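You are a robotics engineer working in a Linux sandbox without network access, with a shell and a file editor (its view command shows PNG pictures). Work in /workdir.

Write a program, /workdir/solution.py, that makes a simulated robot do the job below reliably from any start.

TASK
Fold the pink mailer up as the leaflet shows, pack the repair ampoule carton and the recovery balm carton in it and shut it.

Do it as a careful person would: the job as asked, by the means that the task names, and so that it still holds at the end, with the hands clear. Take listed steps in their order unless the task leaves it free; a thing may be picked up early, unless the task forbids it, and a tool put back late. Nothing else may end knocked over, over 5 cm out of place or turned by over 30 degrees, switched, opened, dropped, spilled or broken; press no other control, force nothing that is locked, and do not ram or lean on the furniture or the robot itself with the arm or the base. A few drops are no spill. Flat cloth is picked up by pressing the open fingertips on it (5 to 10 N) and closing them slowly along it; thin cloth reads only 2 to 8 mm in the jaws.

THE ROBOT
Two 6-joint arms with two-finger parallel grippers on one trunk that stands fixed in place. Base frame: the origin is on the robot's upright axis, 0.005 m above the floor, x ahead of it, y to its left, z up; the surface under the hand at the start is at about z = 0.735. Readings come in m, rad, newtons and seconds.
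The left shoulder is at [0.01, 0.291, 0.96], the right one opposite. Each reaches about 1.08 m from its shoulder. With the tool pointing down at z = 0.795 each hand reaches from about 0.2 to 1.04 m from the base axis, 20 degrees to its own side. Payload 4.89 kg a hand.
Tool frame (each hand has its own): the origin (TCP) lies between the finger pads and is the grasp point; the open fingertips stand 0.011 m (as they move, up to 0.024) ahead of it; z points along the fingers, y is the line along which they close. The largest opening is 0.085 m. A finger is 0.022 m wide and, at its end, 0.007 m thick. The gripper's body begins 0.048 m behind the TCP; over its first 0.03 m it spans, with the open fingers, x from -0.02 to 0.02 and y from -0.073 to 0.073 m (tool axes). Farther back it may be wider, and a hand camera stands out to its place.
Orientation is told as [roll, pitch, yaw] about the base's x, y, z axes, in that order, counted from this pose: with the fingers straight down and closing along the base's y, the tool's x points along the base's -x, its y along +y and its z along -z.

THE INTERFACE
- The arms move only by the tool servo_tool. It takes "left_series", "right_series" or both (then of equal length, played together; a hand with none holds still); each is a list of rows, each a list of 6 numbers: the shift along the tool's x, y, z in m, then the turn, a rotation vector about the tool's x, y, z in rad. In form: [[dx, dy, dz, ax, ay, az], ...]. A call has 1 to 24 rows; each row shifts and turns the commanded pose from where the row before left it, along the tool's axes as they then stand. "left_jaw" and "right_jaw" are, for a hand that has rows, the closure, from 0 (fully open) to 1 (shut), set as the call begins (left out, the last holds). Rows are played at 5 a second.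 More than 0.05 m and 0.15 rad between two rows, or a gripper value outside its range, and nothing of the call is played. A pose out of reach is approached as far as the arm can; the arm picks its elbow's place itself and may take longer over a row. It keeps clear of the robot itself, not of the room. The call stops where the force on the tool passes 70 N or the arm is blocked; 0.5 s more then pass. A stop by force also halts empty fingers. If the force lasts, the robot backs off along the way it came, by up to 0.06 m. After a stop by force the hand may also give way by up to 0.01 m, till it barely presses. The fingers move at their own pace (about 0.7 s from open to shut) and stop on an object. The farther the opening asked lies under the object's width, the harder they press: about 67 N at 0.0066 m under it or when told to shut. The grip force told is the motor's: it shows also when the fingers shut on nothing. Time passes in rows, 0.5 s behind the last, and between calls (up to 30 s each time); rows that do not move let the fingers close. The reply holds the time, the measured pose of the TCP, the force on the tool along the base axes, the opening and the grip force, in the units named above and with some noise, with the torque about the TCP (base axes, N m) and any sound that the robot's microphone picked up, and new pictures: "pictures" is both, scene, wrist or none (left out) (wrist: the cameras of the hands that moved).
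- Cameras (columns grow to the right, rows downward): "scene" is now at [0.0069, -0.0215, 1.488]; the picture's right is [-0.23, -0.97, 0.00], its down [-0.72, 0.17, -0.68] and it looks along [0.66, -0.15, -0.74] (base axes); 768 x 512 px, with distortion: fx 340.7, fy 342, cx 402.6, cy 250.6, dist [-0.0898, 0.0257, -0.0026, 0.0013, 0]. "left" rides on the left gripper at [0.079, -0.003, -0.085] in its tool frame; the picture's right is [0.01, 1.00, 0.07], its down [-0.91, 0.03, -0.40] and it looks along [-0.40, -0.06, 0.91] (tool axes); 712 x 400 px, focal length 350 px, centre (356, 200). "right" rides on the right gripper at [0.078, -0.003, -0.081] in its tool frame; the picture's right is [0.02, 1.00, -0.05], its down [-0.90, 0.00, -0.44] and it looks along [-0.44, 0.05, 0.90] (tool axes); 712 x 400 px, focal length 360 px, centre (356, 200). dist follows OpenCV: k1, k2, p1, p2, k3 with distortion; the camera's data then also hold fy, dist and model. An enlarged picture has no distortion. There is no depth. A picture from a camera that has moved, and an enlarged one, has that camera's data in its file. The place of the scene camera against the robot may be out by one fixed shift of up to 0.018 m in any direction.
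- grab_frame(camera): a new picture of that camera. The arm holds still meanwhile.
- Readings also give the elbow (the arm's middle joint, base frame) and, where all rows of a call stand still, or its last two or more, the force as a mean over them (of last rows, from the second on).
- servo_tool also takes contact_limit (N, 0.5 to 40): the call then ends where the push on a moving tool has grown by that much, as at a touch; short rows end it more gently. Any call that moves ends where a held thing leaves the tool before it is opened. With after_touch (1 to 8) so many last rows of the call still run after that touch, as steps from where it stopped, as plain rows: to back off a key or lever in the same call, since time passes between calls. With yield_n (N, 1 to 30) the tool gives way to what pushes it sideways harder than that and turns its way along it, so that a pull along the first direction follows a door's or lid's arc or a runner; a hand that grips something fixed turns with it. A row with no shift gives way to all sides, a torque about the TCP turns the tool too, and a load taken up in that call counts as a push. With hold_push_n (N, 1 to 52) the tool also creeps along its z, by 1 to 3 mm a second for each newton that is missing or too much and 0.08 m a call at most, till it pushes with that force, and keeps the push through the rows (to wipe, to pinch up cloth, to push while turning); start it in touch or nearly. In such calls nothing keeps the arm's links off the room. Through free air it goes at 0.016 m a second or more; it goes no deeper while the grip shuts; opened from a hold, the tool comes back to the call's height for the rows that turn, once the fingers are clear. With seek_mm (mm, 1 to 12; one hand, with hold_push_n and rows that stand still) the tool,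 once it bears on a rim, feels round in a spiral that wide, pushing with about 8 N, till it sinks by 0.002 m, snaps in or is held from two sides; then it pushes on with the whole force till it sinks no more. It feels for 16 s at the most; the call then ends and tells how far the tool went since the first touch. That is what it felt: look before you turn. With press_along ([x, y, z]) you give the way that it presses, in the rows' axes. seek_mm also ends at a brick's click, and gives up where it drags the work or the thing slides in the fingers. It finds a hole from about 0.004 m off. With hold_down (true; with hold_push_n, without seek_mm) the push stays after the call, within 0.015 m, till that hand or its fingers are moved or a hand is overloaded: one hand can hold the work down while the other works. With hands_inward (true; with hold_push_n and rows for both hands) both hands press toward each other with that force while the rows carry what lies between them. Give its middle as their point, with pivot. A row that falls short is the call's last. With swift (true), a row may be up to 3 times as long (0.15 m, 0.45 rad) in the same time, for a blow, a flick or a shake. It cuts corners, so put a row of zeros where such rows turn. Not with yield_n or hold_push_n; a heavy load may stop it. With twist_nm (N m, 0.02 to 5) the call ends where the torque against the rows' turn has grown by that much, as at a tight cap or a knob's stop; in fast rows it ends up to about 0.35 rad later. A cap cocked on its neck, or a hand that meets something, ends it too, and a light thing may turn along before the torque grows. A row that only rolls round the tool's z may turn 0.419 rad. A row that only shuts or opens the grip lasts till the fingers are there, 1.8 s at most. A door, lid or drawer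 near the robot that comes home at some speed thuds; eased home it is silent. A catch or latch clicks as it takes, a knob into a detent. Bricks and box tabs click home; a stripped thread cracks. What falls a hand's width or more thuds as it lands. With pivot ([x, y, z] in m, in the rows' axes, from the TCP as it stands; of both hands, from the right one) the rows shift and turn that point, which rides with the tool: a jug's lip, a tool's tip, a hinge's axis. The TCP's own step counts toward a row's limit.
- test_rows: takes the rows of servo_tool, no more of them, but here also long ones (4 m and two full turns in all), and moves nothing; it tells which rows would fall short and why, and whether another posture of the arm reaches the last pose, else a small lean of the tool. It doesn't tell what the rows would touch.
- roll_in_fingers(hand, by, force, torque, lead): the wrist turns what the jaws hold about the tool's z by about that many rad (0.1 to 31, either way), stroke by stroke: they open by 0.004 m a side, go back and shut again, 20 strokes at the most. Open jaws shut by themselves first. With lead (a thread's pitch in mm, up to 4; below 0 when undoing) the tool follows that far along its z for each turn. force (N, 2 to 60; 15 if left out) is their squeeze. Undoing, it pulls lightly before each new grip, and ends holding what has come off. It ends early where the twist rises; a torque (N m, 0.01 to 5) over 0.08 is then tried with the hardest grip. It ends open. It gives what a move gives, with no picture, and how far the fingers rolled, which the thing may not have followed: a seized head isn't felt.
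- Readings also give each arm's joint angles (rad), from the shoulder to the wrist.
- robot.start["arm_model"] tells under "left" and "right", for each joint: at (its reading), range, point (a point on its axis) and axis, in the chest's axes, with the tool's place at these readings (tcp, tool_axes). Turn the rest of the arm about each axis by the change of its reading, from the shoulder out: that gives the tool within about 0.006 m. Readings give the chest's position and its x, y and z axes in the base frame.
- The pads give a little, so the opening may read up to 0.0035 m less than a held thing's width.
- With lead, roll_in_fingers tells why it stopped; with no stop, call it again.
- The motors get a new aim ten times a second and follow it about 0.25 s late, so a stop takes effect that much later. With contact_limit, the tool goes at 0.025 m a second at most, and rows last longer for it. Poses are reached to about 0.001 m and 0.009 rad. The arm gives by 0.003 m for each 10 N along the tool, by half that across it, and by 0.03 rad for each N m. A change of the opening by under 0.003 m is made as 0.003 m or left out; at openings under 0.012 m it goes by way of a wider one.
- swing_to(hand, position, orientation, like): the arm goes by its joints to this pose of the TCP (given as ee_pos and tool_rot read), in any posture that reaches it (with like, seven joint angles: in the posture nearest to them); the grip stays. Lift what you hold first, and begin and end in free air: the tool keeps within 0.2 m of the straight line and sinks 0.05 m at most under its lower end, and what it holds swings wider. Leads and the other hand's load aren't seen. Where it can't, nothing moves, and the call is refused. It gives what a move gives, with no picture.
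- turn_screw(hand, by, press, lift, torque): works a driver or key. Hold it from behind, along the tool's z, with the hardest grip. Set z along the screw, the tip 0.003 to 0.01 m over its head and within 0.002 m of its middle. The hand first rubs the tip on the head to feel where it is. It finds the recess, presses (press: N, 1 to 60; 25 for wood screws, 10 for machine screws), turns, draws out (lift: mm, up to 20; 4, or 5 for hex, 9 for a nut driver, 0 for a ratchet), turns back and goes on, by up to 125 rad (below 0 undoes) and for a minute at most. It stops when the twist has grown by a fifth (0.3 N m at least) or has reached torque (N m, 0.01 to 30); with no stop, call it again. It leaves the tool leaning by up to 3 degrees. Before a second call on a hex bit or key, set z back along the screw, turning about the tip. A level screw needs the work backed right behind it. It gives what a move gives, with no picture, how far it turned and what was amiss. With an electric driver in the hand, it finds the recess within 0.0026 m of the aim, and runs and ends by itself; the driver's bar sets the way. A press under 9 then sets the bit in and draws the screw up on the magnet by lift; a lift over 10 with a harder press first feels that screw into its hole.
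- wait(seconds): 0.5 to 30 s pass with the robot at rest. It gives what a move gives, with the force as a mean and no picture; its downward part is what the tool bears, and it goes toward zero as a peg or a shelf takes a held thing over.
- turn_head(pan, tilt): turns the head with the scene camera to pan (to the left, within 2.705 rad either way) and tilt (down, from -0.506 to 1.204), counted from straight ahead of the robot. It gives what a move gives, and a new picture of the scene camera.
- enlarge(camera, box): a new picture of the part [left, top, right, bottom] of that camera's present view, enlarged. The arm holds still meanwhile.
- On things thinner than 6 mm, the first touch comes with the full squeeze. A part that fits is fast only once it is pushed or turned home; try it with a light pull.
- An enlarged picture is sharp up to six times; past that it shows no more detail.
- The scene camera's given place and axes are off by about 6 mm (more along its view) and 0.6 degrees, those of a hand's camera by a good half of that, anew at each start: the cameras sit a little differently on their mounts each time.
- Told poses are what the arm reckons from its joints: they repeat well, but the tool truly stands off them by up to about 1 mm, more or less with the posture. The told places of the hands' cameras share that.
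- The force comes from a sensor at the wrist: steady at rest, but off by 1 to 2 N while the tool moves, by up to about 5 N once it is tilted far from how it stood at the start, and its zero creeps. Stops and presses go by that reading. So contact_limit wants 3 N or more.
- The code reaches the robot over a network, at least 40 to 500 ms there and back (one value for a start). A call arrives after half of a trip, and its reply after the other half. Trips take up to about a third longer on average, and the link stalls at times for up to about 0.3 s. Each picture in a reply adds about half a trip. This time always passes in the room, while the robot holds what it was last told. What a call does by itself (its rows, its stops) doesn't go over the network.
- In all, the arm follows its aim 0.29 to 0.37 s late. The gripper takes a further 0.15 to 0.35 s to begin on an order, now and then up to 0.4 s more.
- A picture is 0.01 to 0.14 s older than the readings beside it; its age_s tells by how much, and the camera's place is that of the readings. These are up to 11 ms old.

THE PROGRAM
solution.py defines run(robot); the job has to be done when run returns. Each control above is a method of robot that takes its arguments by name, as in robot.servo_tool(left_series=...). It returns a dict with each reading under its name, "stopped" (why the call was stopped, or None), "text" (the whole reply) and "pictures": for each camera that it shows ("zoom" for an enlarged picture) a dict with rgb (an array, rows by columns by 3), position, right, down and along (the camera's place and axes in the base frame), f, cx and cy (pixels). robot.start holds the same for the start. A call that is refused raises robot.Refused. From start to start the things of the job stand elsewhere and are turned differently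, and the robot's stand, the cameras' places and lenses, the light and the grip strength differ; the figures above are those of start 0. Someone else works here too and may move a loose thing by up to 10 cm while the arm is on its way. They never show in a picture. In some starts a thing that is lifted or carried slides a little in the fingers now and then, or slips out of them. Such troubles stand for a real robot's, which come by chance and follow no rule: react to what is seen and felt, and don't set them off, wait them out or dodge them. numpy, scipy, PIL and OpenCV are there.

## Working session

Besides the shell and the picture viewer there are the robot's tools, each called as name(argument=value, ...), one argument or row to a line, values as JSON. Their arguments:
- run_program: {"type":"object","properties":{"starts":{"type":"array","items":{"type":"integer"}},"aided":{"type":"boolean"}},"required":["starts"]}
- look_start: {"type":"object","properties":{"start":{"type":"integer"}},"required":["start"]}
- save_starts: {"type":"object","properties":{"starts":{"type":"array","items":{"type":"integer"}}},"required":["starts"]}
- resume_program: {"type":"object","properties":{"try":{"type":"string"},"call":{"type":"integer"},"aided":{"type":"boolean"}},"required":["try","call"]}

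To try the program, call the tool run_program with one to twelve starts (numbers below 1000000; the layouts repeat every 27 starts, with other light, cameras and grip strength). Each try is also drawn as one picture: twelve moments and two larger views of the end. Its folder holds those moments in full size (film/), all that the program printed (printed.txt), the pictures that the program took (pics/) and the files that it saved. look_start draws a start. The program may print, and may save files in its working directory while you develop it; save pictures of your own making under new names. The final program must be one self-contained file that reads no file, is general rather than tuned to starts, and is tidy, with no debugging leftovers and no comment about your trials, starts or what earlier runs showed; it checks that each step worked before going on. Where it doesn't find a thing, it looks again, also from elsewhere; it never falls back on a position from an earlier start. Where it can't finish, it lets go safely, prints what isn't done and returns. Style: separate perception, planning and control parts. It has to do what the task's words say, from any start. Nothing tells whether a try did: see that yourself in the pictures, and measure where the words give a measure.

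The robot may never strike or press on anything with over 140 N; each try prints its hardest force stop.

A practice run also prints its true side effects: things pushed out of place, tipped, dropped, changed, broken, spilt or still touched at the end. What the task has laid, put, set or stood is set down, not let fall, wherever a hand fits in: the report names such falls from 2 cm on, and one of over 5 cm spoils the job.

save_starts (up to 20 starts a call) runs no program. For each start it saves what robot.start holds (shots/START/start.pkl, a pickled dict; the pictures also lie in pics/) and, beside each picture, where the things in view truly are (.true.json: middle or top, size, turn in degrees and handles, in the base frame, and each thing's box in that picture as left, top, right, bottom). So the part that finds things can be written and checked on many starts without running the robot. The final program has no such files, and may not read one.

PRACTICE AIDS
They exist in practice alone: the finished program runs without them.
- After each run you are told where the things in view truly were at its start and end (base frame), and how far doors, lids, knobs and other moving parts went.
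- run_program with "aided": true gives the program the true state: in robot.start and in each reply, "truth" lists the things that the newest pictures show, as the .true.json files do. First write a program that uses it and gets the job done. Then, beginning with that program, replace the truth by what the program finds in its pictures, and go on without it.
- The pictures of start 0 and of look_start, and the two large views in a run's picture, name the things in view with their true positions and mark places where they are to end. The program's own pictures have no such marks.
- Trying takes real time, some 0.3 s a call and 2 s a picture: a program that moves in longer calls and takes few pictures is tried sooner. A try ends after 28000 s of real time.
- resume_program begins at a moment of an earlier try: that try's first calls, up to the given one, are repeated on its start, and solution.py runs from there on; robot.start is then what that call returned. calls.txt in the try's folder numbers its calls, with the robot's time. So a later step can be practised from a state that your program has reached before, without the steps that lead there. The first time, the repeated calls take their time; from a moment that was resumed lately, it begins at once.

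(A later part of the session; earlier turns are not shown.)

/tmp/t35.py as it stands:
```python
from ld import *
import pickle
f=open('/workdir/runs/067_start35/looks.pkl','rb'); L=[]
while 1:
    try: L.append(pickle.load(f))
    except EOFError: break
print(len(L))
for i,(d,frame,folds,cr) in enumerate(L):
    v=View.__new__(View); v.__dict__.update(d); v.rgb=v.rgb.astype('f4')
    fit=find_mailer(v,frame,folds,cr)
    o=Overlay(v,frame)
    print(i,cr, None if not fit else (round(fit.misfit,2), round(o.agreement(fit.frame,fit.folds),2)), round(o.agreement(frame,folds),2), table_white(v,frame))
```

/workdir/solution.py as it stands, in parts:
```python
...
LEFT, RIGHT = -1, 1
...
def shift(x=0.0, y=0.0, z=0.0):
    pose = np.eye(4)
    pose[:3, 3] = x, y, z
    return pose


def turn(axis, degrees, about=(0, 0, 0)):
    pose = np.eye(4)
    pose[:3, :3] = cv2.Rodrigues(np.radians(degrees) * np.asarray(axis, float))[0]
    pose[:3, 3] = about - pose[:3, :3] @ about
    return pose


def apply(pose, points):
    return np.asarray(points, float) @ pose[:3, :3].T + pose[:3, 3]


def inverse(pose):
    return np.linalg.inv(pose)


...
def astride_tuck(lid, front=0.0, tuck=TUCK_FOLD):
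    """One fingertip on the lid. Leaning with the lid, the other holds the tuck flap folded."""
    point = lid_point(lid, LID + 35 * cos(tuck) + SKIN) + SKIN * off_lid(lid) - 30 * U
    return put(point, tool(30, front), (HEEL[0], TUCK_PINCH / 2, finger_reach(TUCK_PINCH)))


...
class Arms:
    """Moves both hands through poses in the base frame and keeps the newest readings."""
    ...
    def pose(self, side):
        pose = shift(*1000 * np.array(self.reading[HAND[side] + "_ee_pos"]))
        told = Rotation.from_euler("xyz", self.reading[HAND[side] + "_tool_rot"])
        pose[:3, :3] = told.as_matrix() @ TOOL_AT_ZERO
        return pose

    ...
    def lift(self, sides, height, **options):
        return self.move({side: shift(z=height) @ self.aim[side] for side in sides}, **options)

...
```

View /workdir/pics/m.png

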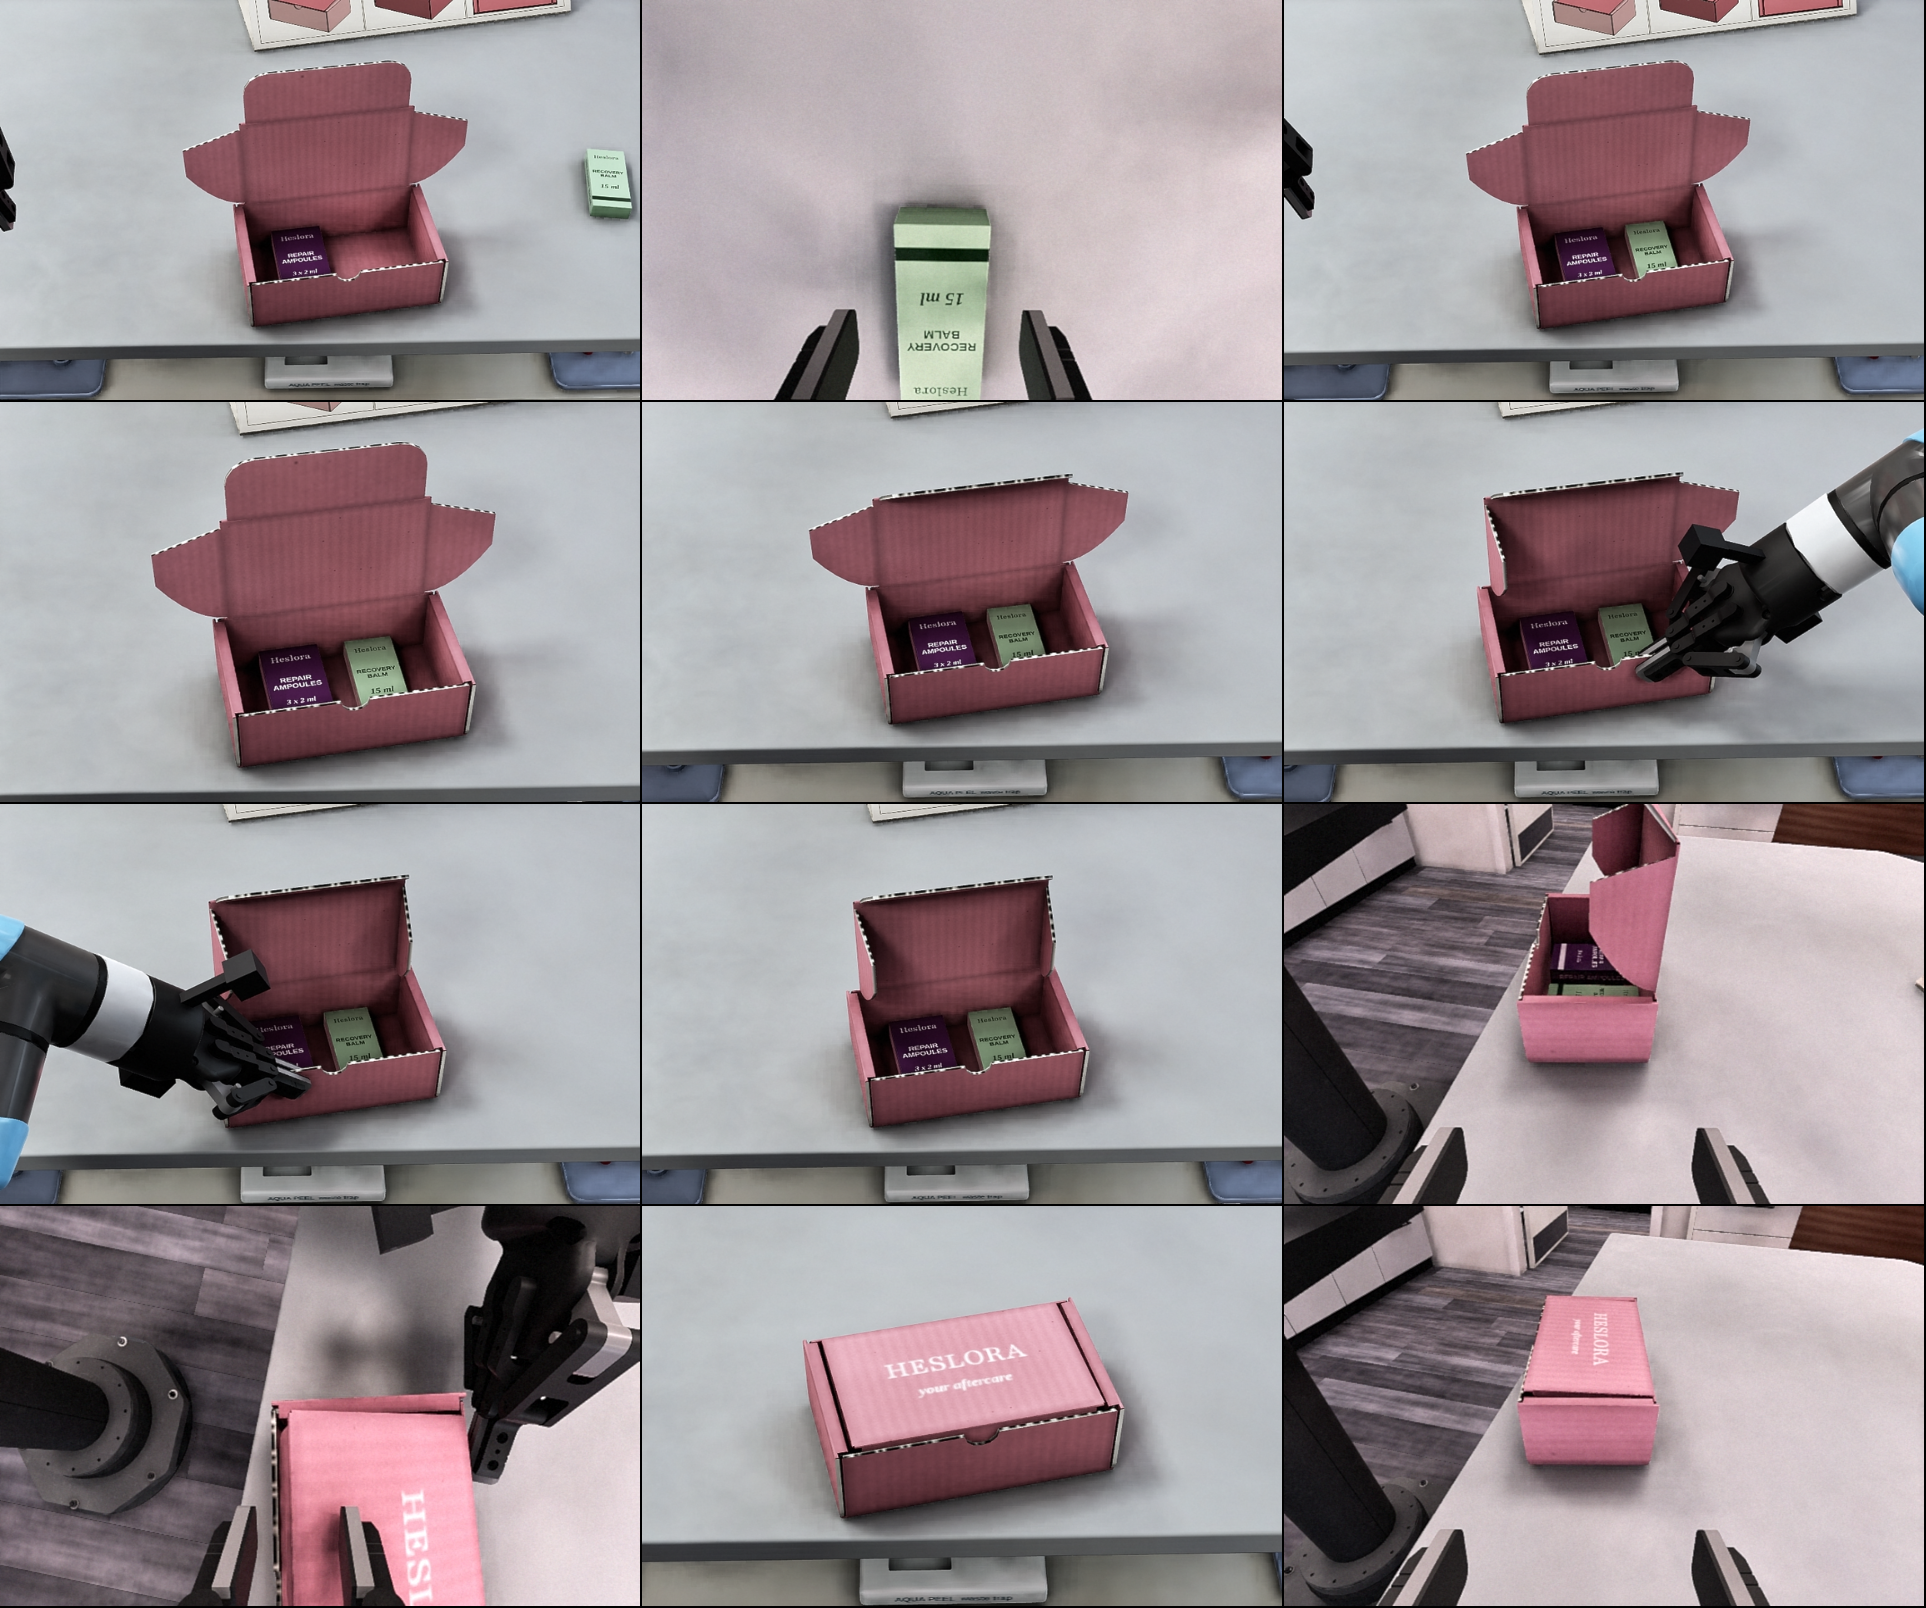

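```bash
cd /workdir/dev && sed -n 76,135p src/b_perception.py; sed -n 183,254p src/b_perception.py; cat src/b_model.py; sed -n 295,353p src/c_planning.py; cat t35.py; cat mk.sh; ls -la --time-style=full-iso ../runs/092_start87/calls.txt ../runs/092_start119/calls.txt ../runs/091_start90/calls.txt ../runs/090_start90/calls.txt ../runs/089*/calls.txt ../runs/088*/calls.txt ../runs/087*/calls.txt; cat x4.py
```

```text
def eye_in(view, frame):
    return apply(inverse(frame), view.pose[:3, 3])


class Overlay:
    """Compares the mailer's outline with the pink in a view, both thrown onto the table."""

    STEP = 4.0

    def __init__(self, view, frame, half=560):
        self.view, self.frame, self.half = view, frame, half
        points = grid(frame, half, half, self.STEP)
        pink = np.float32(np.clip(pinkness(view, frame), 0, 1))
        hidden = view.sample(points).max(-1) < 45
        self.votes = np.float32(np.where(hidden, 0, 2 * pick(pink, view.project(points)) - 1))
        # A cut edge in front of other panels shows as a thin line without pink.
        self.scale = view.focal[0] / np.linalg.norm(eye_in(view, frame))
        seams = cv2.morphologyEx(pink, cv2.MORPH_BLACKHAT, np.ones((2 * int(3 * self.scale) + 1,) * 2))
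        self.seams = np.maximum(seams - 0.15, 0)

    def shape(self, frame, folds):
        eye = eye_in(self.view, self.frame)
        outlines = [apply(inverse(self.frame) @ frame, face) for face in faces(folds, eye_in(self.view, frame))]
        thrown = [eye[:2] + (face - eye)[:, :2] * eye[2] / np.maximum(eye[2] - face[:, 2:], 20)
                  for face in outlines]
        return fill([(face + self.half) / self.STEP for face in thrown], self.votes.shape)

    def best_frame(self, frame, folds, yaws):
        found = []
        for yaw in yaws:
            shape = self.shape(frame @ turn(Z, yaw), folds)
            left, top, width, height = cv2.boundingRect(shape)
            stamp = np.float32(shape[top:top + height, left:left + width])
            _, score, _, place = cv2.minMaxLoc(cv2.matchTemplate(self.votes, stamp, cv2.TM_CCORR))
            way = self.frame[:3, :2] @ (np.subtract(place, (left, top)) * self.STEP)
            found.append((score - 0.5 * abs(yaw), shift(*way) @ frame @ turn(Z, yaw)))
        return max(found, key=lambda item: item[0])[1]

    def match(self, frame, folds):
        edges = [np.int32(16 * self.view.project(apply(frame, face))) for face in faces(folds)]
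        lines = cv2.polylines(np.zeros_like(self.seams), edges, True, 1, int(3 * self.scale + 1), shift=4)
        return (self.shape(frame, folds) * self.votes).sum() + 0.5 * (lines * self.seams).sum() / self.scale ** 2

    def best_fold(self, frame, folds, name):
        def score(angle):
            return self.match(frame, {**folds, name: angle}) - 0.3 * abs(angle - expected)

        expected = folds.get(name, 0)
        return max(np.arange(-9, np.clip(expected + 28, 76, 121), 3), key=score)

    def best_lid(self, frame, folds):
        states = [with_lid_at(folds, lid) for lid in range(0, 91, 2)]
        return max(states, key=lambda state: self.match(frame, state) + state["lid"])

    def agreement(self, frame, folds):
        """The share of the outline's inside that is pink, of what can be seen of it."""
        votes = self.votes[self.shape(frame, folds) > 0]
        return (votes > 0).sum() / max((votes != 0).sum(), len(votes) / 2)




def fit_outline(views, frame, folds, loose=(), rough_mounts=None):
    """Settle the mailer's place and its loose creases, or the cameras' mounts, on the seen edges."""
    cameras = rough_mounts or {}
    spread = np.concatenate([[50, 50, 20] + [3] * len(loose), *(MOUNT_SPREAD[name] for name in cameras)])
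    pinks = [np.float32(pinkness(view, frame)) for view in views]

    def unpack(guess):
        guess = guess * spread
        mounts = dict(zip(cameras, guess[3 + len(loose):].reshape(-1, 6)))
        for view in views if cameras else ():
            view.mount(mounts[view.camera])
        bent = {name: folds.get(name, 0) + more for name, more in zip(loose, guess[3:])}
        return frame @ shift(*guess[:2]) @ turn(Z, guess[2]), {**folds, **bent}, mounts

    def gaps(guess):
        corners = corners_at(*unpack(guess)[:2])
        return np.concatenate([((view.project(weights @ corners) - found) * normals).sum(1)
                               for view, (weights, found, normals) in zip(views, marks)])

    def residuals(guess):
        gap = gaps(guess)
        return np.r_[gap / np.hypot(1, 3 * gap / reach), guess]

    guess = np.concatenate([np.zeros(3 + len(loose)), *cameras.values()]) / spread
    for reach in (24, 16, 10, 6, 4) if cameras else (12, 7, 4):
        place, angles, _ = unpack(guess)
        marks = [edge_marks(view, pink, place, angles, reach) for view, pink in zip(views, pinks)]
        guess = least_squares(residuals, guess, max_nfev=15, ftol=1e-4).x
    left = np.abs(gaps(guess))
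    return Fit(*unpack(guess), np.median(left) if len(left) > 30 * len(views) else np.inf)


def find_blank(view):
    """The rough place of the flat blank anywhere in front of the robot, or None."""
    ahead = shift(750, 0, 738) @ turn(Z, -90)
    overlay = Overlay(view, ahead, half=720)
    frame = overlay.best_frame(ahead, {}, range(-90, 91, 3))
    return frame if overlay.agreement(frame, {}) > 0.8 else None


def line_up_cameras(views, frame):
    """The fit of the flat blank and of the cameras' mounts, starting from the first view; or None."""
    places = [Overlay(view.mount(np.zeros(6)), frame).best_frame(frame, {}, range(-30, 31, 2)) for view in views]
    mounts = {view.camera: np.r_[(places[0] - place)[:3, 3] @ view.told[:3, :3], 0, 0, 0]
              for view, place in zip(views, places)}
    fit = fit_outline(views, places[0], {}, rough_mounts=mounts)
    agreement = np.mean([Overlay(view, fit.frame).agreement(fit.frame, {}) for view in views])
    return fit if fit.misfit < 0.8 and agreement > 0.88 else None


def find_mailer(view, frame, folds, creases):
    """The fit of the partly folded mailer near its last place, with these creases sought anew; or None."""
    overlay = Overlay(view, frame)
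    if folds.get("lid", 0) > 15:
        states = [with_lid_at(folds, lid) for lid in (5, 35, 70, 90)]
    else:
        states = [dict(folds)] + [{**folds, wall: 0} for wall in ("front", "back") if wall in creases]
    frame, folds = max(((overlay.best_frame(frame, state, range(-40, 41, 4)), state) for state in states),
                       key=lambda found: overlay.match(*found))
    for yaws in (range(-4, 5, 2), None):
        for name in creases:
            folds[name] = overlay.best_fold(frame, folds, name)
        frame = overlay.best_frame(frame, folds, yaws) if yaws else frame
    springy = [name for name in ("left outer", "right outer", "back") if 15 < folds.get(name, 0) < 80]
    if folds.get("back", 0) > 15:
        springy += ["lid", "tuck", "left wing", "right wing"]
    fit = fit_outline([view], frame, folds, sorted({*creases, *springy}))
    return fit if fit.misfit < 2.5 and overlay.agreement(fit.frame, fit.folds) > 0.6 else None


# ============================================================================
# The mailer
# ============================================================================
# Its frame: the origin on the table under the floor's middle, u to the right, v towards the lid.

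SKIN = 1.5                  # half the card's thickness
HALF_DEPTH = 54.0           # to the creases of the front and back walls
HALF_WIDTH = 90.7           # to the creases of the outer walls
WALL = 63.0
RIM = WALL + SKIN
LID = 105.0
EAR_CREASE = 87.5
WING_CREASE = 79.2
TUCK_REST = 54              # what the tuck flap keeps of its fold
TUCKED = 60                 # the lid's angle from which its tuck flap is behind the front wall

Panel = namedtuple("Panel", "parent crease axis outline")


def cut_panels():
    """The flat blank: each panel with the panel it hangs on, its crease and its outline."""
    def panel(parent, crease, axis, outline, mirror=(1, 1)):
        flat = np.array([crease, *outline], float) * mirror
        points = np.column_stack([flat, np.full(len(flat), SKIN)])
        return Panel(parent, points[0], axis, points[1:])

    def whole(half):
        return half + [(-u, v) for u, v in reversed(half)]

    def strip(start, end, half):
        return [(start, -half), (end, -half), (end, half), (start, half)]

    wall = whole([(87.5, 54), (87.5, 117)])
    tuck = whole([(75.5, 222), (75.5, 259), (72.5, 269), (65.5, 276), (56, 278.5)])
    ear = [(87.5, 56.5), (137.5, 56.5), (137.5, 99.5), (112, 114), (87.5, 116)]
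    wing = [(79.2, 118.5), (93, 122), (105, 129), (120, 143), (133.3, 164), (133.3, 196), (79.2, 215)]
    inner = [(160.7, -51), (221.5, -48), (221.5, 48), (160.7, 51)]
    panels = {
        "floor": panel(None, (0, 0), U, strip(-90.7, 90.7, 54)),
        "front": panel("floor", (0, 54), -U, wall, (1, -1)),
        "back": panel("floor", (0, 54), U, wall),
        "lid": panel("back", (0, 117), U, whole([(80.5, 117), (80.5, 222)])),
        "tuck": panel("lid", (0, 222), U, tuck),
    }
    for side, name in HAND.items():
        axis, mirror = -side * V, (side, 1)
        panels.update({
            name + " front ear": panel("front", (87.5, 0), axis, ear, (side, -1)),
            name + " back ear": panel("back", (87.5, 0), axis, ear, mirror),
            name + " wing": panel("lid", (79.2, 0), axis, wing, mirror),
            name + " outer": panel("floor", (90.7, 0), axis, strip(90.7, 153.7, 55), mirror),
            name + " top": panel(name + " outer", (153.7, 0), axis, strip(153.7, 160.7, 51), mirror),
            name + " inner": panel(name + " top", (160.7, 0), axis, inner, mirror),
        })
    return panels


PANELS = cut_panels()


def faces(folds, eye=None):
    """The panels' outlines with the creases folded by these angles: in mid card, or as an eye sees them."""
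    placed, outlines = {None: np.eye(4)}, []
    for name, panel in PANELS.items():
        placed[name] = placed[panel.parent] @ turn(panel.axis, folds.get(name, 0), panel.crease)
        towards = 0 if eye is None else np.sign(apply(inverse(placed[name]), eye)[2])
        outlines.append(apply(placed[name], panel.outline + towards * SKIN * Z))
    return outlines


def corners_at(frame, folds, eye=None):
    return apply(frame, np.vstack(faces(folds, eye)))


def with_lid_at(folds, lid):
    """The folds with the lid either sprung open or held down by its tuck flap inside the box."""
    return {**folds, "lid": lid, "tuck": TUCK_REST if lid < TUCKED else 179 - lid}


TUCK_FOLD = 116.0           # just enough to pass the front wall: the flap's spring is what keeps the lid shut
TUCK_LED = 62.0             # the lid's angle up to which the finger on the tuck flap clears the front wall


def on_lid_side(back=0.0):
    return put((57, HALF_DEPTH, 128), tool(55), TIP) @ shift(z=-back)


def behind_wing(angle):
    point = (WING_CREASE + 40 * cos(angle) + 6 * sin(angle), HALF_DEPTH - 40 * sin(angle) + 6 * cos(angle), RIM + 50)
    return put(point, tool(65), (0, -WING_GAP / 2 - 3, finger_reach(WING_GAP) - 4))


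def astride_lid(gap):
    return put((48, HALF_DEPTH + SKIN, RIM + 50), tool(65), (0, gap / 2, finger_reach(gap) - 4))


def along_lid(lean):
    return np.array([0, -sin(lean), cos(lean)])


def off_lid(lean):
    return np.array([0, cos(lean), sin(lean)])


def lid_point(lid, radius):
    return (0, HALF_DEPTH, RIM) + radius * along_lid(lid)


def on_tuck(tuck):
    return touch(lid_point(0, LID) + 45 * along_lid(tuck) + SKIN * off_lid(tuck), off_lid(tuck), tool(55, spin=0))


def behind_box(gap):
    return touch((55, HALF_DEPTH + SKIN + gap, 38), V, turn(Z, 10) @ tool(62, spin=0))


def astride_tuck(lid, front=0.0, tuck=TUCK_FOLD):
    """One fingertip on the lid. Leaning with the lid, the other holds the tuck flap folded."""
    point = lid_point(lid, LID + 35 * cos(tuck) + SKIN) + SKIN * off_lid(lid) - 30 * U
    return put(point, tool(30, front), (HEEL[0], TUCK_PINCH / 2, finger_reach(TUCK_PINCH)))


def over_tuck(lid, tuck):
    """The front fingertip rides down on the tuck flap without sliding, the other stays clear behind the lid."""
    point = lid_point(lid, LID) + 35 * along_lid(lid + tuck) + (SKIN + max(0, PAD * cos(tuck))) * off_lid(lid + tuck)
    return put(point - 30 * U, tool(30, lid), (HEEL[0], -TUCK_GAP / 2, finger_reach(TUCK_GAP)))


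def beside_box(gap, tilt=0.0):
    level = touch((HALF_WIDTH + SKIN + gap, -38, 40), U, tool(60, 14))
    return turn(U, -tilt, (0, HALF_DEPTH + SKIN, 0)) @ level


def clear_of_edge(frame, edge, margin=18.0):
    corners = apply(inverse(edge) @ frame, PANELS["floor"].outline)
    return shift(*edge[:3, 1] * max(0, margin - corners[:, 1].min())) @ frame


from ld import *
import pickle,sys
f=open(f'/workdir/runs/{sys.argv[1]}/looks.pkl','rb'); L=[]
while 1:
    try: L.append(pickle.load(f))
    except EOFError: break
_fo=fit_outline
import ld
ims=[]
def fo(views,frame,folds,loose):
    r=_fo(views,frame,folds,loose); o=Overlay(views[0],frame)
    print('  seed',frame[:2,3],round(heading(frame[:,0])),folds.get('lid'),'fit',r.frame[:2,3],round(heading(r.frame[:,0]),1),{k:round(r.folds[k]) for k in loose},'misfit %.2f agr %.2f'%(r.misfit,o.agreement(r.frame,r.folds)))
    ims.append(cv2.resize(draw(views[0],r.frame,r.folds),(480,320))); return r
ld.fit_outline=fo
for i in range(int(sys.argv[2]),len(L)):
    d,frame,folds,cr=L[i]
    v=View.__new__(View); v.__dict__.update(d); v.rgb=v.rgb.astype('f4')
    print(i,frame[:2,3],round(heading(frame[:,0]),1),end=''); find_mailer(v,frame,folds,cr)
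sheet(ims,3)
#!/bin/bash
# mk.sh [max troubles] [try:call,try:call..] [rows per call after replay] [stop at call] : logging build;  mk.sh final : clean build
cd /workdir/dev
if [ "$1" = final ]; then cat src/*.py > ../solution.py
else { cat src/*.py dv2.py; echo "MAX_TROUBLES = ${1:-1}"; echo "RESUME = '$2'"; echo "SLOW, STOP = ${3:-24}, ${4:-99999}"; cat tape.py; } > ../solution.py; fi
python3 -m py_compile ../solution.py
-rw-r--r-- 1 agent agent 6842 1970-01-01 00:00:00.000000000 +0000 ../runs/087_start117/calls.txt
-rw-r--r-- 1 agent agent 3193 1970-01-01 00:00:00.000000000 +0000 ../runs/088_start90/calls.txt
-rw-r--r-- 1 agent agent 2917 1970-01-01 00:00:00.000000000 +0000 ../runs/089_start90/calls.txt
-rw-r--r-- 1 agent agent 3259 1970-01-01 00:00:00.000000000 +0000 ../runs/090_start90/calls.txt
-rw-r--r-- 1 agent agent 2526 1970-01-01 00:00:00.000000000 +0000 ../runs/091_start90/calls.txt
-rw-r--r-- 1 agent agent 6747 1970-01-01 00:00:00.000000000 +0000 ../runs/092_start119/calls.txt
-rw-r--r-- 1 agent agent 6539 1970-01-01 00:00:00.000000000 +0000 ../runs/092_start87/calls.txt

def run(robot):
    g = robot.grab_frame(camera='scene'); seen = {t['name']: t for t in g['truth']}
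    class R:
        start = dict(robot.start, pictures=g['pictures'])
        def __getattr__(s, n): return getattr(robot, n)
    job = Job(R()); m = seen['pink mailer']
    job.frame = shift(*1000*np.array(m['centre'])-(0,0,2))@turn(Z, m['yaw'])
    job.folds = {'back': 87, 'front': 90, 'left outer': 38, 'right outer': 22, **{f'{h} {e} ear': 81 for h in HAND.values() for e in ('front', 'back')}}
    job.look('front', 'back'); print('seen', round(job.folds['front']), round(job.folds['back']), 'true', seen['pink mailer front wall']['now'])
```

```bash
cd /workdir/dev && cat src/d_control.py; cat x3.py; cat dv2.py | head -60; sed -n 1,24p src/a_geometry.py; sed -n 1,10p src/c_planning.py; sed -n 288,297p src/c_planning.py; sed -n 358,391p src/b_perception.py
```

```text
# ============================================================================
# Control
# ============================================================================

TOOL_AT_ZERO = np.diag([-1.0, 1.0, -1.0])
MAX_ROWS = 24


class Arms:
    """Moves both hands through poses in the base frame and keeps the newest readings."""

    def __init__(self, robot):
        self.robot = robot
        self.reading = robot.start
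        self.aim = {side: self.pose(side) for side in SIDES}
        self.clicks = 0

    def pose(self, side):
        pose = shift(*1000 * np.array(self.reading[HAND[side] + "_ee_pos"]))
        told = Rotation.from_euler("xyz", self.reading[HAND[side] + "_tool_rot"])
        pose[:3, :3] = told.as_matrix() @ TOOL_AT_ZERO
        return pose

    def force(self, side):
        return np.array(self.reading[HAND[side] + "_force"])

    def opening(self, side):
        return 1000 * self.reading[HAND[side] + "_width"]

    def squeeze(self, side):
        return self.reading[HAND[side] + "_grasp_force"]

    def move(self, paths, jaws=None, step=45.0, rest=0, carrying=False, **options):
        """Play one pose or a list of poses per hand, at most step mm a row; jaws are openings in mm.

        Returns False if a touch that was asked for ended the move.
        """
        jaws = jaws or {}
        tracks = self._interpolate({**{side: self.aim[side] for side in jaws}, **paths}, step, rest)
        while any(len(track) > 1 for track in tracks.values()):
            order = {HAND[side] + "_series": self._rows(track[:MAX_ROWS + 1]) for side, track in tracks.items()}
            order.update({HAND[side] + "_jaw": float(1 - gap / OPEN) for side, gap in jaws.items()})
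            self.reading = self.robot.servo_tool(**order, **options)
            stop, text = self.reading["stopped"], self.reading["text"]
            self.clicks += "".join(re.findall("heard:.*", text)).count("click")
            if stop:
                row = int(re.search(r"row (\d+)", stop + " row 1").group(1))
                ahead = {**self.aim, **{side: track[min(row, len(track) - 1):] for side, track in tracks.items()}}
                self.aim = {side: self.pose(side) for side in SIDES}
                if "contact_limit" in options and "changed" in stop:
                    return False
                if carrying or "left the tool" not in stop:
                    raise Failure("a move " + stop)
                # Card that springs away from the pads also counts as having left the tool.
                tracks = self._interpolate(ahead, step, rest)
                continue
            for side, track in tracks.items():
                tracks[side] = track = track[min(MAX_ROWS, len(track) - 1):]
                self.aim[side] = self.pose(side) if "hand out of reach" in text else track[0]
            for side, track in tracks.items():
                if np.linalg.norm(track[0][:3, 3] - self.aim[side][:3, 3]) > 30:
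                    raise Failure(f"the {HAND[side]} hand cannot reach its place")
                track[0] = self.aim[side]
        return True

    def _interpolate(self, paths, step, rest):
        paths = {side: [within_reach(side, pose) for pose in np.reshape(path, (-1, 4, 4))]
                 for side, path in paths.items()}
        tracks = {side: [self.aim[side]] for side in paths}
        for index in range(max(map(len, paths.values()), default=0)):
            legs, count = {}, 1
            for side, path in paths.items():
                leg = inverse(tracks[side][-1]) @ path[min(index, len(path) - 1)]
                spin = Rotation.from_matrix(leg[:3, :3]).as_rotvec(degrees=True)
                legs[side] = tracks[side][-1], leg[:3, 3], spin
                size = max(np.linalg.norm(leg[:3, 3]) / step, np.linalg.norm(spin) / 8)
                count = max(count, int(np.ceil(size - 1e-6)))
            for side, (start, way, spin) in legs.items():
                tracks[side] += [start @ shift(*way * part) @ turn(spin, part)
                                 for part in np.arange(1, count + 1) / count]
        return {side: track + track[-1:] * rest for side, track in tracks.items()}

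    @staticmethod
    def _rows(track):
        legs = [inverse(before) @ after for before, after in zip(track, track[1:])]
        return [np.r_[leg[:3, 3] / 1000, Rotation.from_matrix(leg[:3, :3]).as_rotvec()].round(7).tolist()
                for leg in legs]

    def shed_drift(self, sides):
        """Rows are relative, so their small errors add up; hands in free air tell where the aim really is."""
        for side in sides:
            self.aim[side] = shift(*(self.pose(side) - self.aim[side])[:3, 3]) @ self.aim[side]

    def set_jaws(self, jaws, rest=0):
        self.move({}, jaws, rest=rest)

    def grip_gently(self, side, width):
        """Close on a frail thing of known width, and farther only while the squeeze is too light."""
        for more in (5.5, 2.0, -2.9, -6.1, -9.3):
            self.set_jaws({side: width + more}, rest=2)
            if self.squeeze(side) > 6:
                return True
        return False

    def lift(self, sides, height, **options):
        return self.move({side: shift(z=height) @ self.aim[side] for side in sides}, **options)

    def press_down(self, sides, force):
        """From 4 mm above a surface, press on it with that force and with none along it."""
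        self.lift(sides, 0, rest=2)
        zero = {side: self.force(side) for side in sides}
        self.lift(sides, -6.5, step=2.5, rest=2)
        for _ in range(5):
            goals = {}
            for side in sides:
                felt = self.force(side) - zero[side]
                if abs(felt[2] - force) > max(0.15 * force, 2) or np.hypot(*felt[:2]) > 2.5:
                    along = felt[:2] * force / max(felt[2], force / 4)
                    goals[side] = shift(*0.25 * along, 0.4 * (felt[2] - force)) @ self.aim[side]
            if not goals:
                return
            self.move(goals, step=3, rest=2)



def run(robot):
    np.set_printoptions(suppress=True, linewidth=200, precision=1)
    r = robot.start; seen = {}
    arms = Arms(robot)
    for c in ('left', 'right', 'scene'):
        g = robot.grab_frame(camera=c); seen.update({t['name']: t for t in g.get('truth') or []})
    m = seen['pink mailer']; F = shift(*1000*np.array(m['centre'])-(0,0,2))@turn(Z, m['yaw'])
    v = View(g['pictures']['scene'], 'scene'); p = v.project(apply(F, (-70, 0, 30)))
    robot.enlarge(camera='scene', box=[int(p[0]-54), int(p[1]-36), int(p[0]+54), int(p[1]+36)])
    print('tilt', m['tilt'], 'z', m['centre'][2], ' '.join(''.join(w[0] for w in n.split()[2:]).upper()+'=%.1f' % t['now'] for n, t in sorted(seen.items()) if 'now' in t and 'mailer' in n))
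    for s in SIDES:
        print(HAND[s], apply(inverse(F)@arms.pose(s), TIP), 'F', F[:3,:3].T@arms.force(s), 'w %.1f' % arms.opening(s), arms.squeeze(s))


# ---- dev logging (truth is only printed, never used)
np.set_printoptions(suppress=True, linewidth=200, precision=1)
import inspect as _ins, time as _time
_SHORT = lambda n: ''.join(w[0] for w in n.split()[2:]).upper() if n.split()[-1] != 'wing' else n.split()[2][0].upper()+'Wg'
class _Spy:
    def __init__(s, robot):
        s.r = robot; s.start = robot.start; s.Refused = robot.Refused; s.old = {}; s.note(robot.start); s.f = open('log.txt', 'w'); s.job = None
    def note(s, r): s.seen = {t['name']: t for t in r.get('truth') or []}
    def log(s, *a): print(s.r.count, *a, file=s.f, flush=True)
    def true_frame(s):
        d = s.seen; t = d['pink mailer']; c = np.array(t['centre'])*1000; M = shift(*c)@turn(Z, t['yaw'])
        L = {'front wall': (0,-54), 'back wall': (0,54), 'left outer wall': (-90.7,0), 'right outer wall': (90.7,0)}
        for k, g in (('left', -1), ('right', 1)):
            if abs(d.get(f'pink mailer {k} outer wall', {}).get('now', 9)) < 1: L[k+' wall top'] = (g*153.7, 0); L[k+' inner wall'] = (g*160.7, 0)
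        A = [(0,0)]; B = [c[:2]]
        for n, p in L.items():
            if 'pink mailer '+n in d: A.append(p); B.append(np.array(d['pink mailer '+n]['pivot'][:2])*1000)
        A = np.array(A)@[1,1j]; B = np.array(B)@[1,1j]
        if len(A) > 3:
            w = ((B-B.mean())*(A-A.mean()).conj()).sum(); w /= abs(w); o = B.mean()-w*A.mean()
            M = shift(o.real, o.imag, c[2]) @ turn(Z, np.degrees(np.angle(w)))
        return M
    def state(s):
        A = {_SHORT(n): t['now'] for n, t in sorted(s.seen.items()) if 'now' in t and 'mailer' in n}
        ch = {n: v for n, v in A.items() if abs(v-s.old.get(n, 0)) > 2.5}; s.old.update(ch); o = ' '.join(f"{n}={v:.0f}" for n, v in ch.items())
        if 'pink mailer' in s.seen and s.job and s.job.frame is not None:
            D = inverse(s.job.frame)@s.true_frame(); o += f" @{D[0,3]:.0f},{D[1,3]:.0f},{D[2,3]-2:.0f} y{heading(D[:,0]):.1f}".replace('-0,','0,').replace('-0 ','0 ')
            if s.seen['pink mailer']['tilt']: o += f" t{s.seen['pink mailer']['tilt']}"
        return o
    def __getattr__(s, name):
        def call(**kw):
            r = getattr(s.r, name)(**kw); s.note(r)
            if name == 'servo_tool':
                fr = next((f for f in _ins.stack(0)[1:] if f.function not in ('move','go','lift','set_jaws')))
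                odd = [l for l in r['text'].split('\n') if not l.startswith(('time_s','left_','right_','chest','head pan','stopped','stops so')) and 'joints allow' not in l]
                if r['stopped']: odd.insert(0, 'STOP ' + r['stopped'][11:70])
                odd = ' | '.join(odd).replace(', approached as far as the arm can','').replace(' (1 is at the shoulder)','')
                R = s.job.frame[:3,:3].T if s.job.frame is not None else np.eye(3)
                s.log(f'{fr.function[-12:]}:{fr.lineno-fr.frame.f_code.co_firstlineno}', *[f"{h[0]}{','.join(str(int(round(x))) for x in R@r[h+'_force'])} w{1000*r[h+'_width']:.0f}" for h in ('left','right') if h+'_series' in kw or np.linalg.norm(r[h+'_force']) > 6], s.state(), '!'+odd[:170] if odd else '')
                if 'reach' in odd: print(s.r.count, fr.function, odd[:150])
            return r
        return call
_look = Job.look
def _look2(self, *c):
    spy = self.arms.robot; before = spy.__dict__.get('lastfolds', {})
    try: _look(self, *c)
    finally: spy.log('LOOK', ' '.join(f"{k.replace('left ','l').replace('right ','r').replace(' ','')}:{v:.0f}" for k, v in self.folds.items() if k in c or abs(v-before.get(k,0)) > 3), spy.state()); spy.lastfolds = dict(self.folds)
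Job.look = _look2
_init = Job.__init__
def _init2(self, robot): _init(self, robot); robot.job = self
Job.__init__ = _init2
_withdraw = Job.withdraw
def _withdraw2(self):
    spy = self.arms.robot; spy.log('TROUBLE', _sys.exc_info()[1]); spy.troubles = spy.__dict__.get('troubles', 0)+1; print('at call', spy.r.count)
    if spy.troubles > MAX_TROUBLES: raise KeyboardInterrupt
    _withdraw(self)
Job.withdraw = _withdraw2
_run0 = run
"""Folds the pink mailer, packs the two cartons in it and shuts it. Lengths are in mm, angles in degrees."""

import re
from collections import namedtuple
from contextlib import suppress
from functools import partial

import cv2
import numpy as np
from scipy import ndimage
from scipy.optimize import least_squares
from scipy.spatial.transform import Rotation

# ============================================================================
# Geometry
# ============================================================================

U, V, Z = np.eye(3)
LEFT, RIGHT = -1, 1
FRONT, BACK = -1, 1
SIDES = (LEFT, RIGHT)
HAND = {LEFT: "left", RIGHT: "right"}


# ============================================================================
# Planning
# ============================================================================
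# Poses of the tool in the mailer's frame, written for the right hand and mirrored for the left.

OPEN, SHUT = 85.0, 0.0
ORIGIN, TIP, HEEL, TOE = (0, 0, 0), (0, 0, 24), (-11, 0, 24), (11, 0, 24)
PAD, FINGER = 6.5, 13.5     # a finger's thickness at its tip and just behind


    return [start, shift(z=12) @ start, *beside, shift(0, -29, 13) @ end, shift(0, -12, 2) @ end]


# --- Lid

WING_GAP, WING_PINCH = 70.0, 10.0
TUCK_GAP, TUCK_PINCH = 50.0, 34.0
TUCK_FOLD = 116.0           # just enough to pass the front wall: the flap's spring is what keeps the lid shut
TUCK_LED = 62.0             # the lid's angle up to which the finger on the tuck flap clears the front wall

    return (pick(np.float32(pinkness(view, frame)), pixels) > 0.5).mean() > 0.25


class Eyes:
    """Takes pictures and applies what is known of the cameras' mounts."""

    def __init__(self, robot):
        self.robot = robot
        self.mounts = {name: np.zeros(6) for name in MOUNT_SPREAD}
        self.scene = View(robot.start["pictures"]["scene"], "scene")

    def grab(self, camera):
        """A new picture. As the exposure wavers, one that is burnt out is worth taking again."""
        views = []
        for _ in range(8):
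            views.append(View(self.robot.grab_frame(camera=camera)["pictures"][camera], camera))
            if views[-1].burnt_out() < 0.2:
                break
        return min(views, key=View.burnt_out).mount(self.mounts[camera])

    def turn_head(self, pan, tilt):
        self.scene = View(self.robot.turn_head(pan=pan, tilt=tilt)["pictures"]["scene"], "scene")

    def zoom(self, points):
        """An enlarged picture of the scene camera that takes in these points."""
        pixels = self.scene.mount(self.mounts["scene"]).project(points)
        whole = np.array(self.scene.rgb.shape[1::-1])
        half = whole / 2 * np.clip(((np.ptp(pixels, axis=0) + 24) / whole).max(), 1 / 6, 0.9)
        middle = np.clip((pixels.min(0) + pixels.max(0)) / 2, half, whole - half)
        box = [int(edge) for edge in (*middle - half, *middle + half)]
        picture = self.robot.enlarge(camera="scene", box=box)["pictures"]["zoom"]
        return View(picture, "scene").mount(self.mounts["scene"])
```

```bash
cd /workdir/dev
cat > x5.py <<'E'

def run(robot):
    np.set_printoptions(suppress=True, linewidth=200, precision=1)
    arms = Arms(robot); seen = {}
    def note(r): 
        new = {t['name']: t for t in r.get('truth') or []}; seen.update(new); return new
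    def full(tag):
        new = {}
        for c in ('left', 'right', 'scene'): new.update(note(robot.grab_frame(camera=c)))
        m = seen['pink mailer']; F = shift(*1000*np.array(m['centre'])-(0,0,2))@turn(Z, m['yaw'])
        print('==', tag)
        for n, t in sorted(new.items()):
            if 'mailer' in n or 'carton' in n: print('   ', n, apply(inverse(F), 1000*np.array(t['centre'])), t.get('now'), t.get('size') if 'carton' in n else '', round(t.get('yaw', 0)-m['yaw'], 1), t.get('tilt'))
        return F
    F = full('pressed')
    def show(tag):
        new = note(robot.grab_frame(camera='right'))
        print(tag, 'short %.1f' % (arms.pose(RIGHT)[2,3]-(F@astride_tuck(90))[2,3]), 'F', F[:3,:3].T@arms.force(RIGHT), 'L', F[:3,:3].T@arms.force(LEFT),
              {n[12:]: t['now'] for n, t in new.items() if 'now' in t and ('lid' in n or 'tuck' in n or n.endswith(('front wall', 'back wall')))})
    show('start')
    for k in range(6):
        arms.lift([RIGHT], 2, step=2, rest=2); show('up')
    full('released')
    for force in (10, 20):
        arms.lift([RIGHT], -25, step=3, contact_limit=force); show('press %d' % force)
        arms.lift([RIGHT], 0, rest=3); show('held')
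        arms.lift([RIGHT], 16, step=2); show('off')
    robot.wait(seconds=20); show('waited')
    full('end')
E
cat src/*.py x5.py > ../solution.py && python3 -m py_compile ../solution.py
```

```text
(no output)
```

resume_program(
  try="092_start87",
  call=287,
  aided=true,
)

```text
start 87: the program crashed; ended at 618 s after 3 calls; force stops 0; side effects: care box lid is still touched; picture: runs/093_start87/film.png
truly, at the start (base frame, m): pink mailer middle [0.687, -0.269, 0.733], turned -80.0 degrees; repair ampoule carton middle [0.77, 0.078, 0.742], turned -132.0 degrees; pink mailer inside top [0.691, -0.269, 0.735], turned -80.0 degrees; recovery balm carton middle [0.671, -0.535, 0.74], turned -112.0 degrees; pink mailer right front ear middle [0.624, -0.394, 0.733], turned to -0.0 degrees (shut 90.0, open 0.0); pink mailer front wall middle [0.603, -0.284, 0.733], turned to 0.0 degrees (shut 90.0, open 0.0); pink mailer right outer wall middle [0.708, -0.39, 0.733], turned to -0.0 degrees (shut 90.0, open 0.0); pink mailer right wall top middle [0.715, -0.424, 0.733], turned to 0.0 degrees (shut 90.0, open 0.0); pink mailer right inner wall middle [0.721, -0.458, 0.733], turned to 0.0 degrees (shut 90.0, open 0.0); pink mailer left front ear middle [0.585, -0.175, 0.733], turned to -0.0 degrees (shut 90.0, open 0.0); pink mailer left inner wall middle [0.653, -0.081, 0.733], turned to 0.0 degrees (shut 90.0, open 0.0); pink mailer left wall top middle [0.659, -0.114, 0.733], turned to 0.0 degrees (shut 90.0, open 0.0); pink mailer right back ear middle [0.789, -0.364, 0.733], turned to 0.0 degrees (shut 90.0, open 0.0); pink mailer left outer wall middle [0.665, -0.149, 0.733], turned to -0.0 degrees (shut 90.0, open 0.0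); pink mailer back wall middle [0.771, -0.254, 0.733], turned to -0.0 degrees (shut 90.0, open 0.0); pink mailer left back ear middle [0.75, -0.145, 0.733], turned to 0.0 degrees (shut 90.0, open 0.0)
truly, at the end (base frame, m): pink mailer middle [0.63, -0.218, 0.733], turned -92.0 degrees; pink mailer lid middle [0.63, -0.218, 0.794], turned to 91.4 degrees (shut 90.0, open 0.0); pink mailer front wall middle [0.575, -0.216, 0.764], turned to 89.3 degrees (shut 90.0, open 0.0); pink mailer tuck flap middle [0.578, -0.216, 0.764], turned to 88.2 degrees (shut 90.0, open 0.0); pink mailer back wall middle [0.683, -0.22, 0.765], turned to 91.1 degrees (shut 90.0, open 0.0); pink mailer left lid wing middle [0.634, -0.141, 0.771], turned to 96.3 degrees (shut 90.0, open 0.0); pink mailer left inner wall middle [0.633, -0.134, 0.765], turned to 86.0 degrees (shut 90.0, open 0.0); pink mailer left wall top middle [0.633, -0.13, 0.796], turned to 93.3 degrees (shut 90.0, open 0.0); pink mailer left outer wall middle [0.633, -0.127, 0.765], turned to 89.6 degrees (shut 90.0, open 0.0); pink mailer left front ear middle [0.602, -0.129, 0.764], turned to 89.5 degrees (shut 90.0, open 0.0); pink mailer right wall top middle [0.627, -0.306, 0.796], turned to 93.8 degrees (shut 90.0, open 0.0); pink mailer right inner wall middle [0.627, -0.302, 0.765], turned to 85.5 degrees (shut 90.0, open 0.0); pink mailer right outer wall middle [0.627, -0.309, 0.765], turned to 89.6 degrees (shut 90.0, open 0.0)
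truly, parts that move: pink mailer right front ear turns from 90 (shut) to 0 (open) degrees: -0 at the start, -0 to 142.2 on the way, 89.5 at the end; pink mailer front wall turns from 90 (shut) to 0 (open) degrees: 0 at the start, -3.2 to 90.6 on the way, 89.3 at the end; pink mailer right outer wall turns from 90 (shut) to 0 (open) degrees: -0 at the start, -0 to 90.4 on the way, 89.6 at the end; pink mailer right wall top turns from 90 (shut) to 0 (open) degrees: 0 at the start, 0 to 99.5 on the way, 93.8 at the end; pink mailer right inner wall turns from 90 (shut) to 0 (open) degrees: 0 at the start, 0 to 98.9 on the way, 85.5 at the end; pink mailer left front ear turns from 90 (shut) to 0 (open) degrees: -0 at the start, -0 to 144.5 on the way, 89.5 at the end; pink mailer left inner wall turns from 90 (shut) to 0 (open) degrees: 0 at the start, 0 to 108.7 on the way, 86 at the end; pink mailer left wall top turns from 90 (shut) to 0 (open) degrees: 0 at the start, 0 to 99.5 on the way, 93.3 at the end
== pressed
    pink mailer [-0.  0.  2.] None  0.0 0
    pink mailer back wall [ 0.1 53.  34. ] 91.1  92.0 None
    pink mailer front wall [ -0.1 -55.   33. ] 89.3  92.0 None
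Traceback (most recent call last):
  File "solution.py", line 1609, in run
    F = full('pressed')
  File "solution.py", line 1607, in full
    if 'mailer' in n or 'carton' in n: print('   ', n, apply(inverse(F), 1000*np.array(t['centre'])), t.get('now'), t.get('size') if 'carton' in n else '', round(t.get('yaw', 0)-m['yaw'], 1), t.get('tilt'))
                                                                                       ~^^^^^^^^^^
KeyError: 'centre'
```

```bash
cd /workdir/dev && sed -i "s/if 'mailer' in n or 'carton' in n: print/if ('mailer' in n or 'carton' in n) and 'centre' in t: print/" x5.py && grep -n "'centre' in t" x5.py | cut -c1-100 && cat src/*.py x5.py > ../solution.py && python3 -m py_compile ../solution.py && cat src/*.py | cmp - old/final_092.py && echo "src = final_092"
```

```text
13:            if ('mailer' in n or 'carton' in n) and 'centre' in t: print('   ', n, apply(inverse(
src = final_092
```

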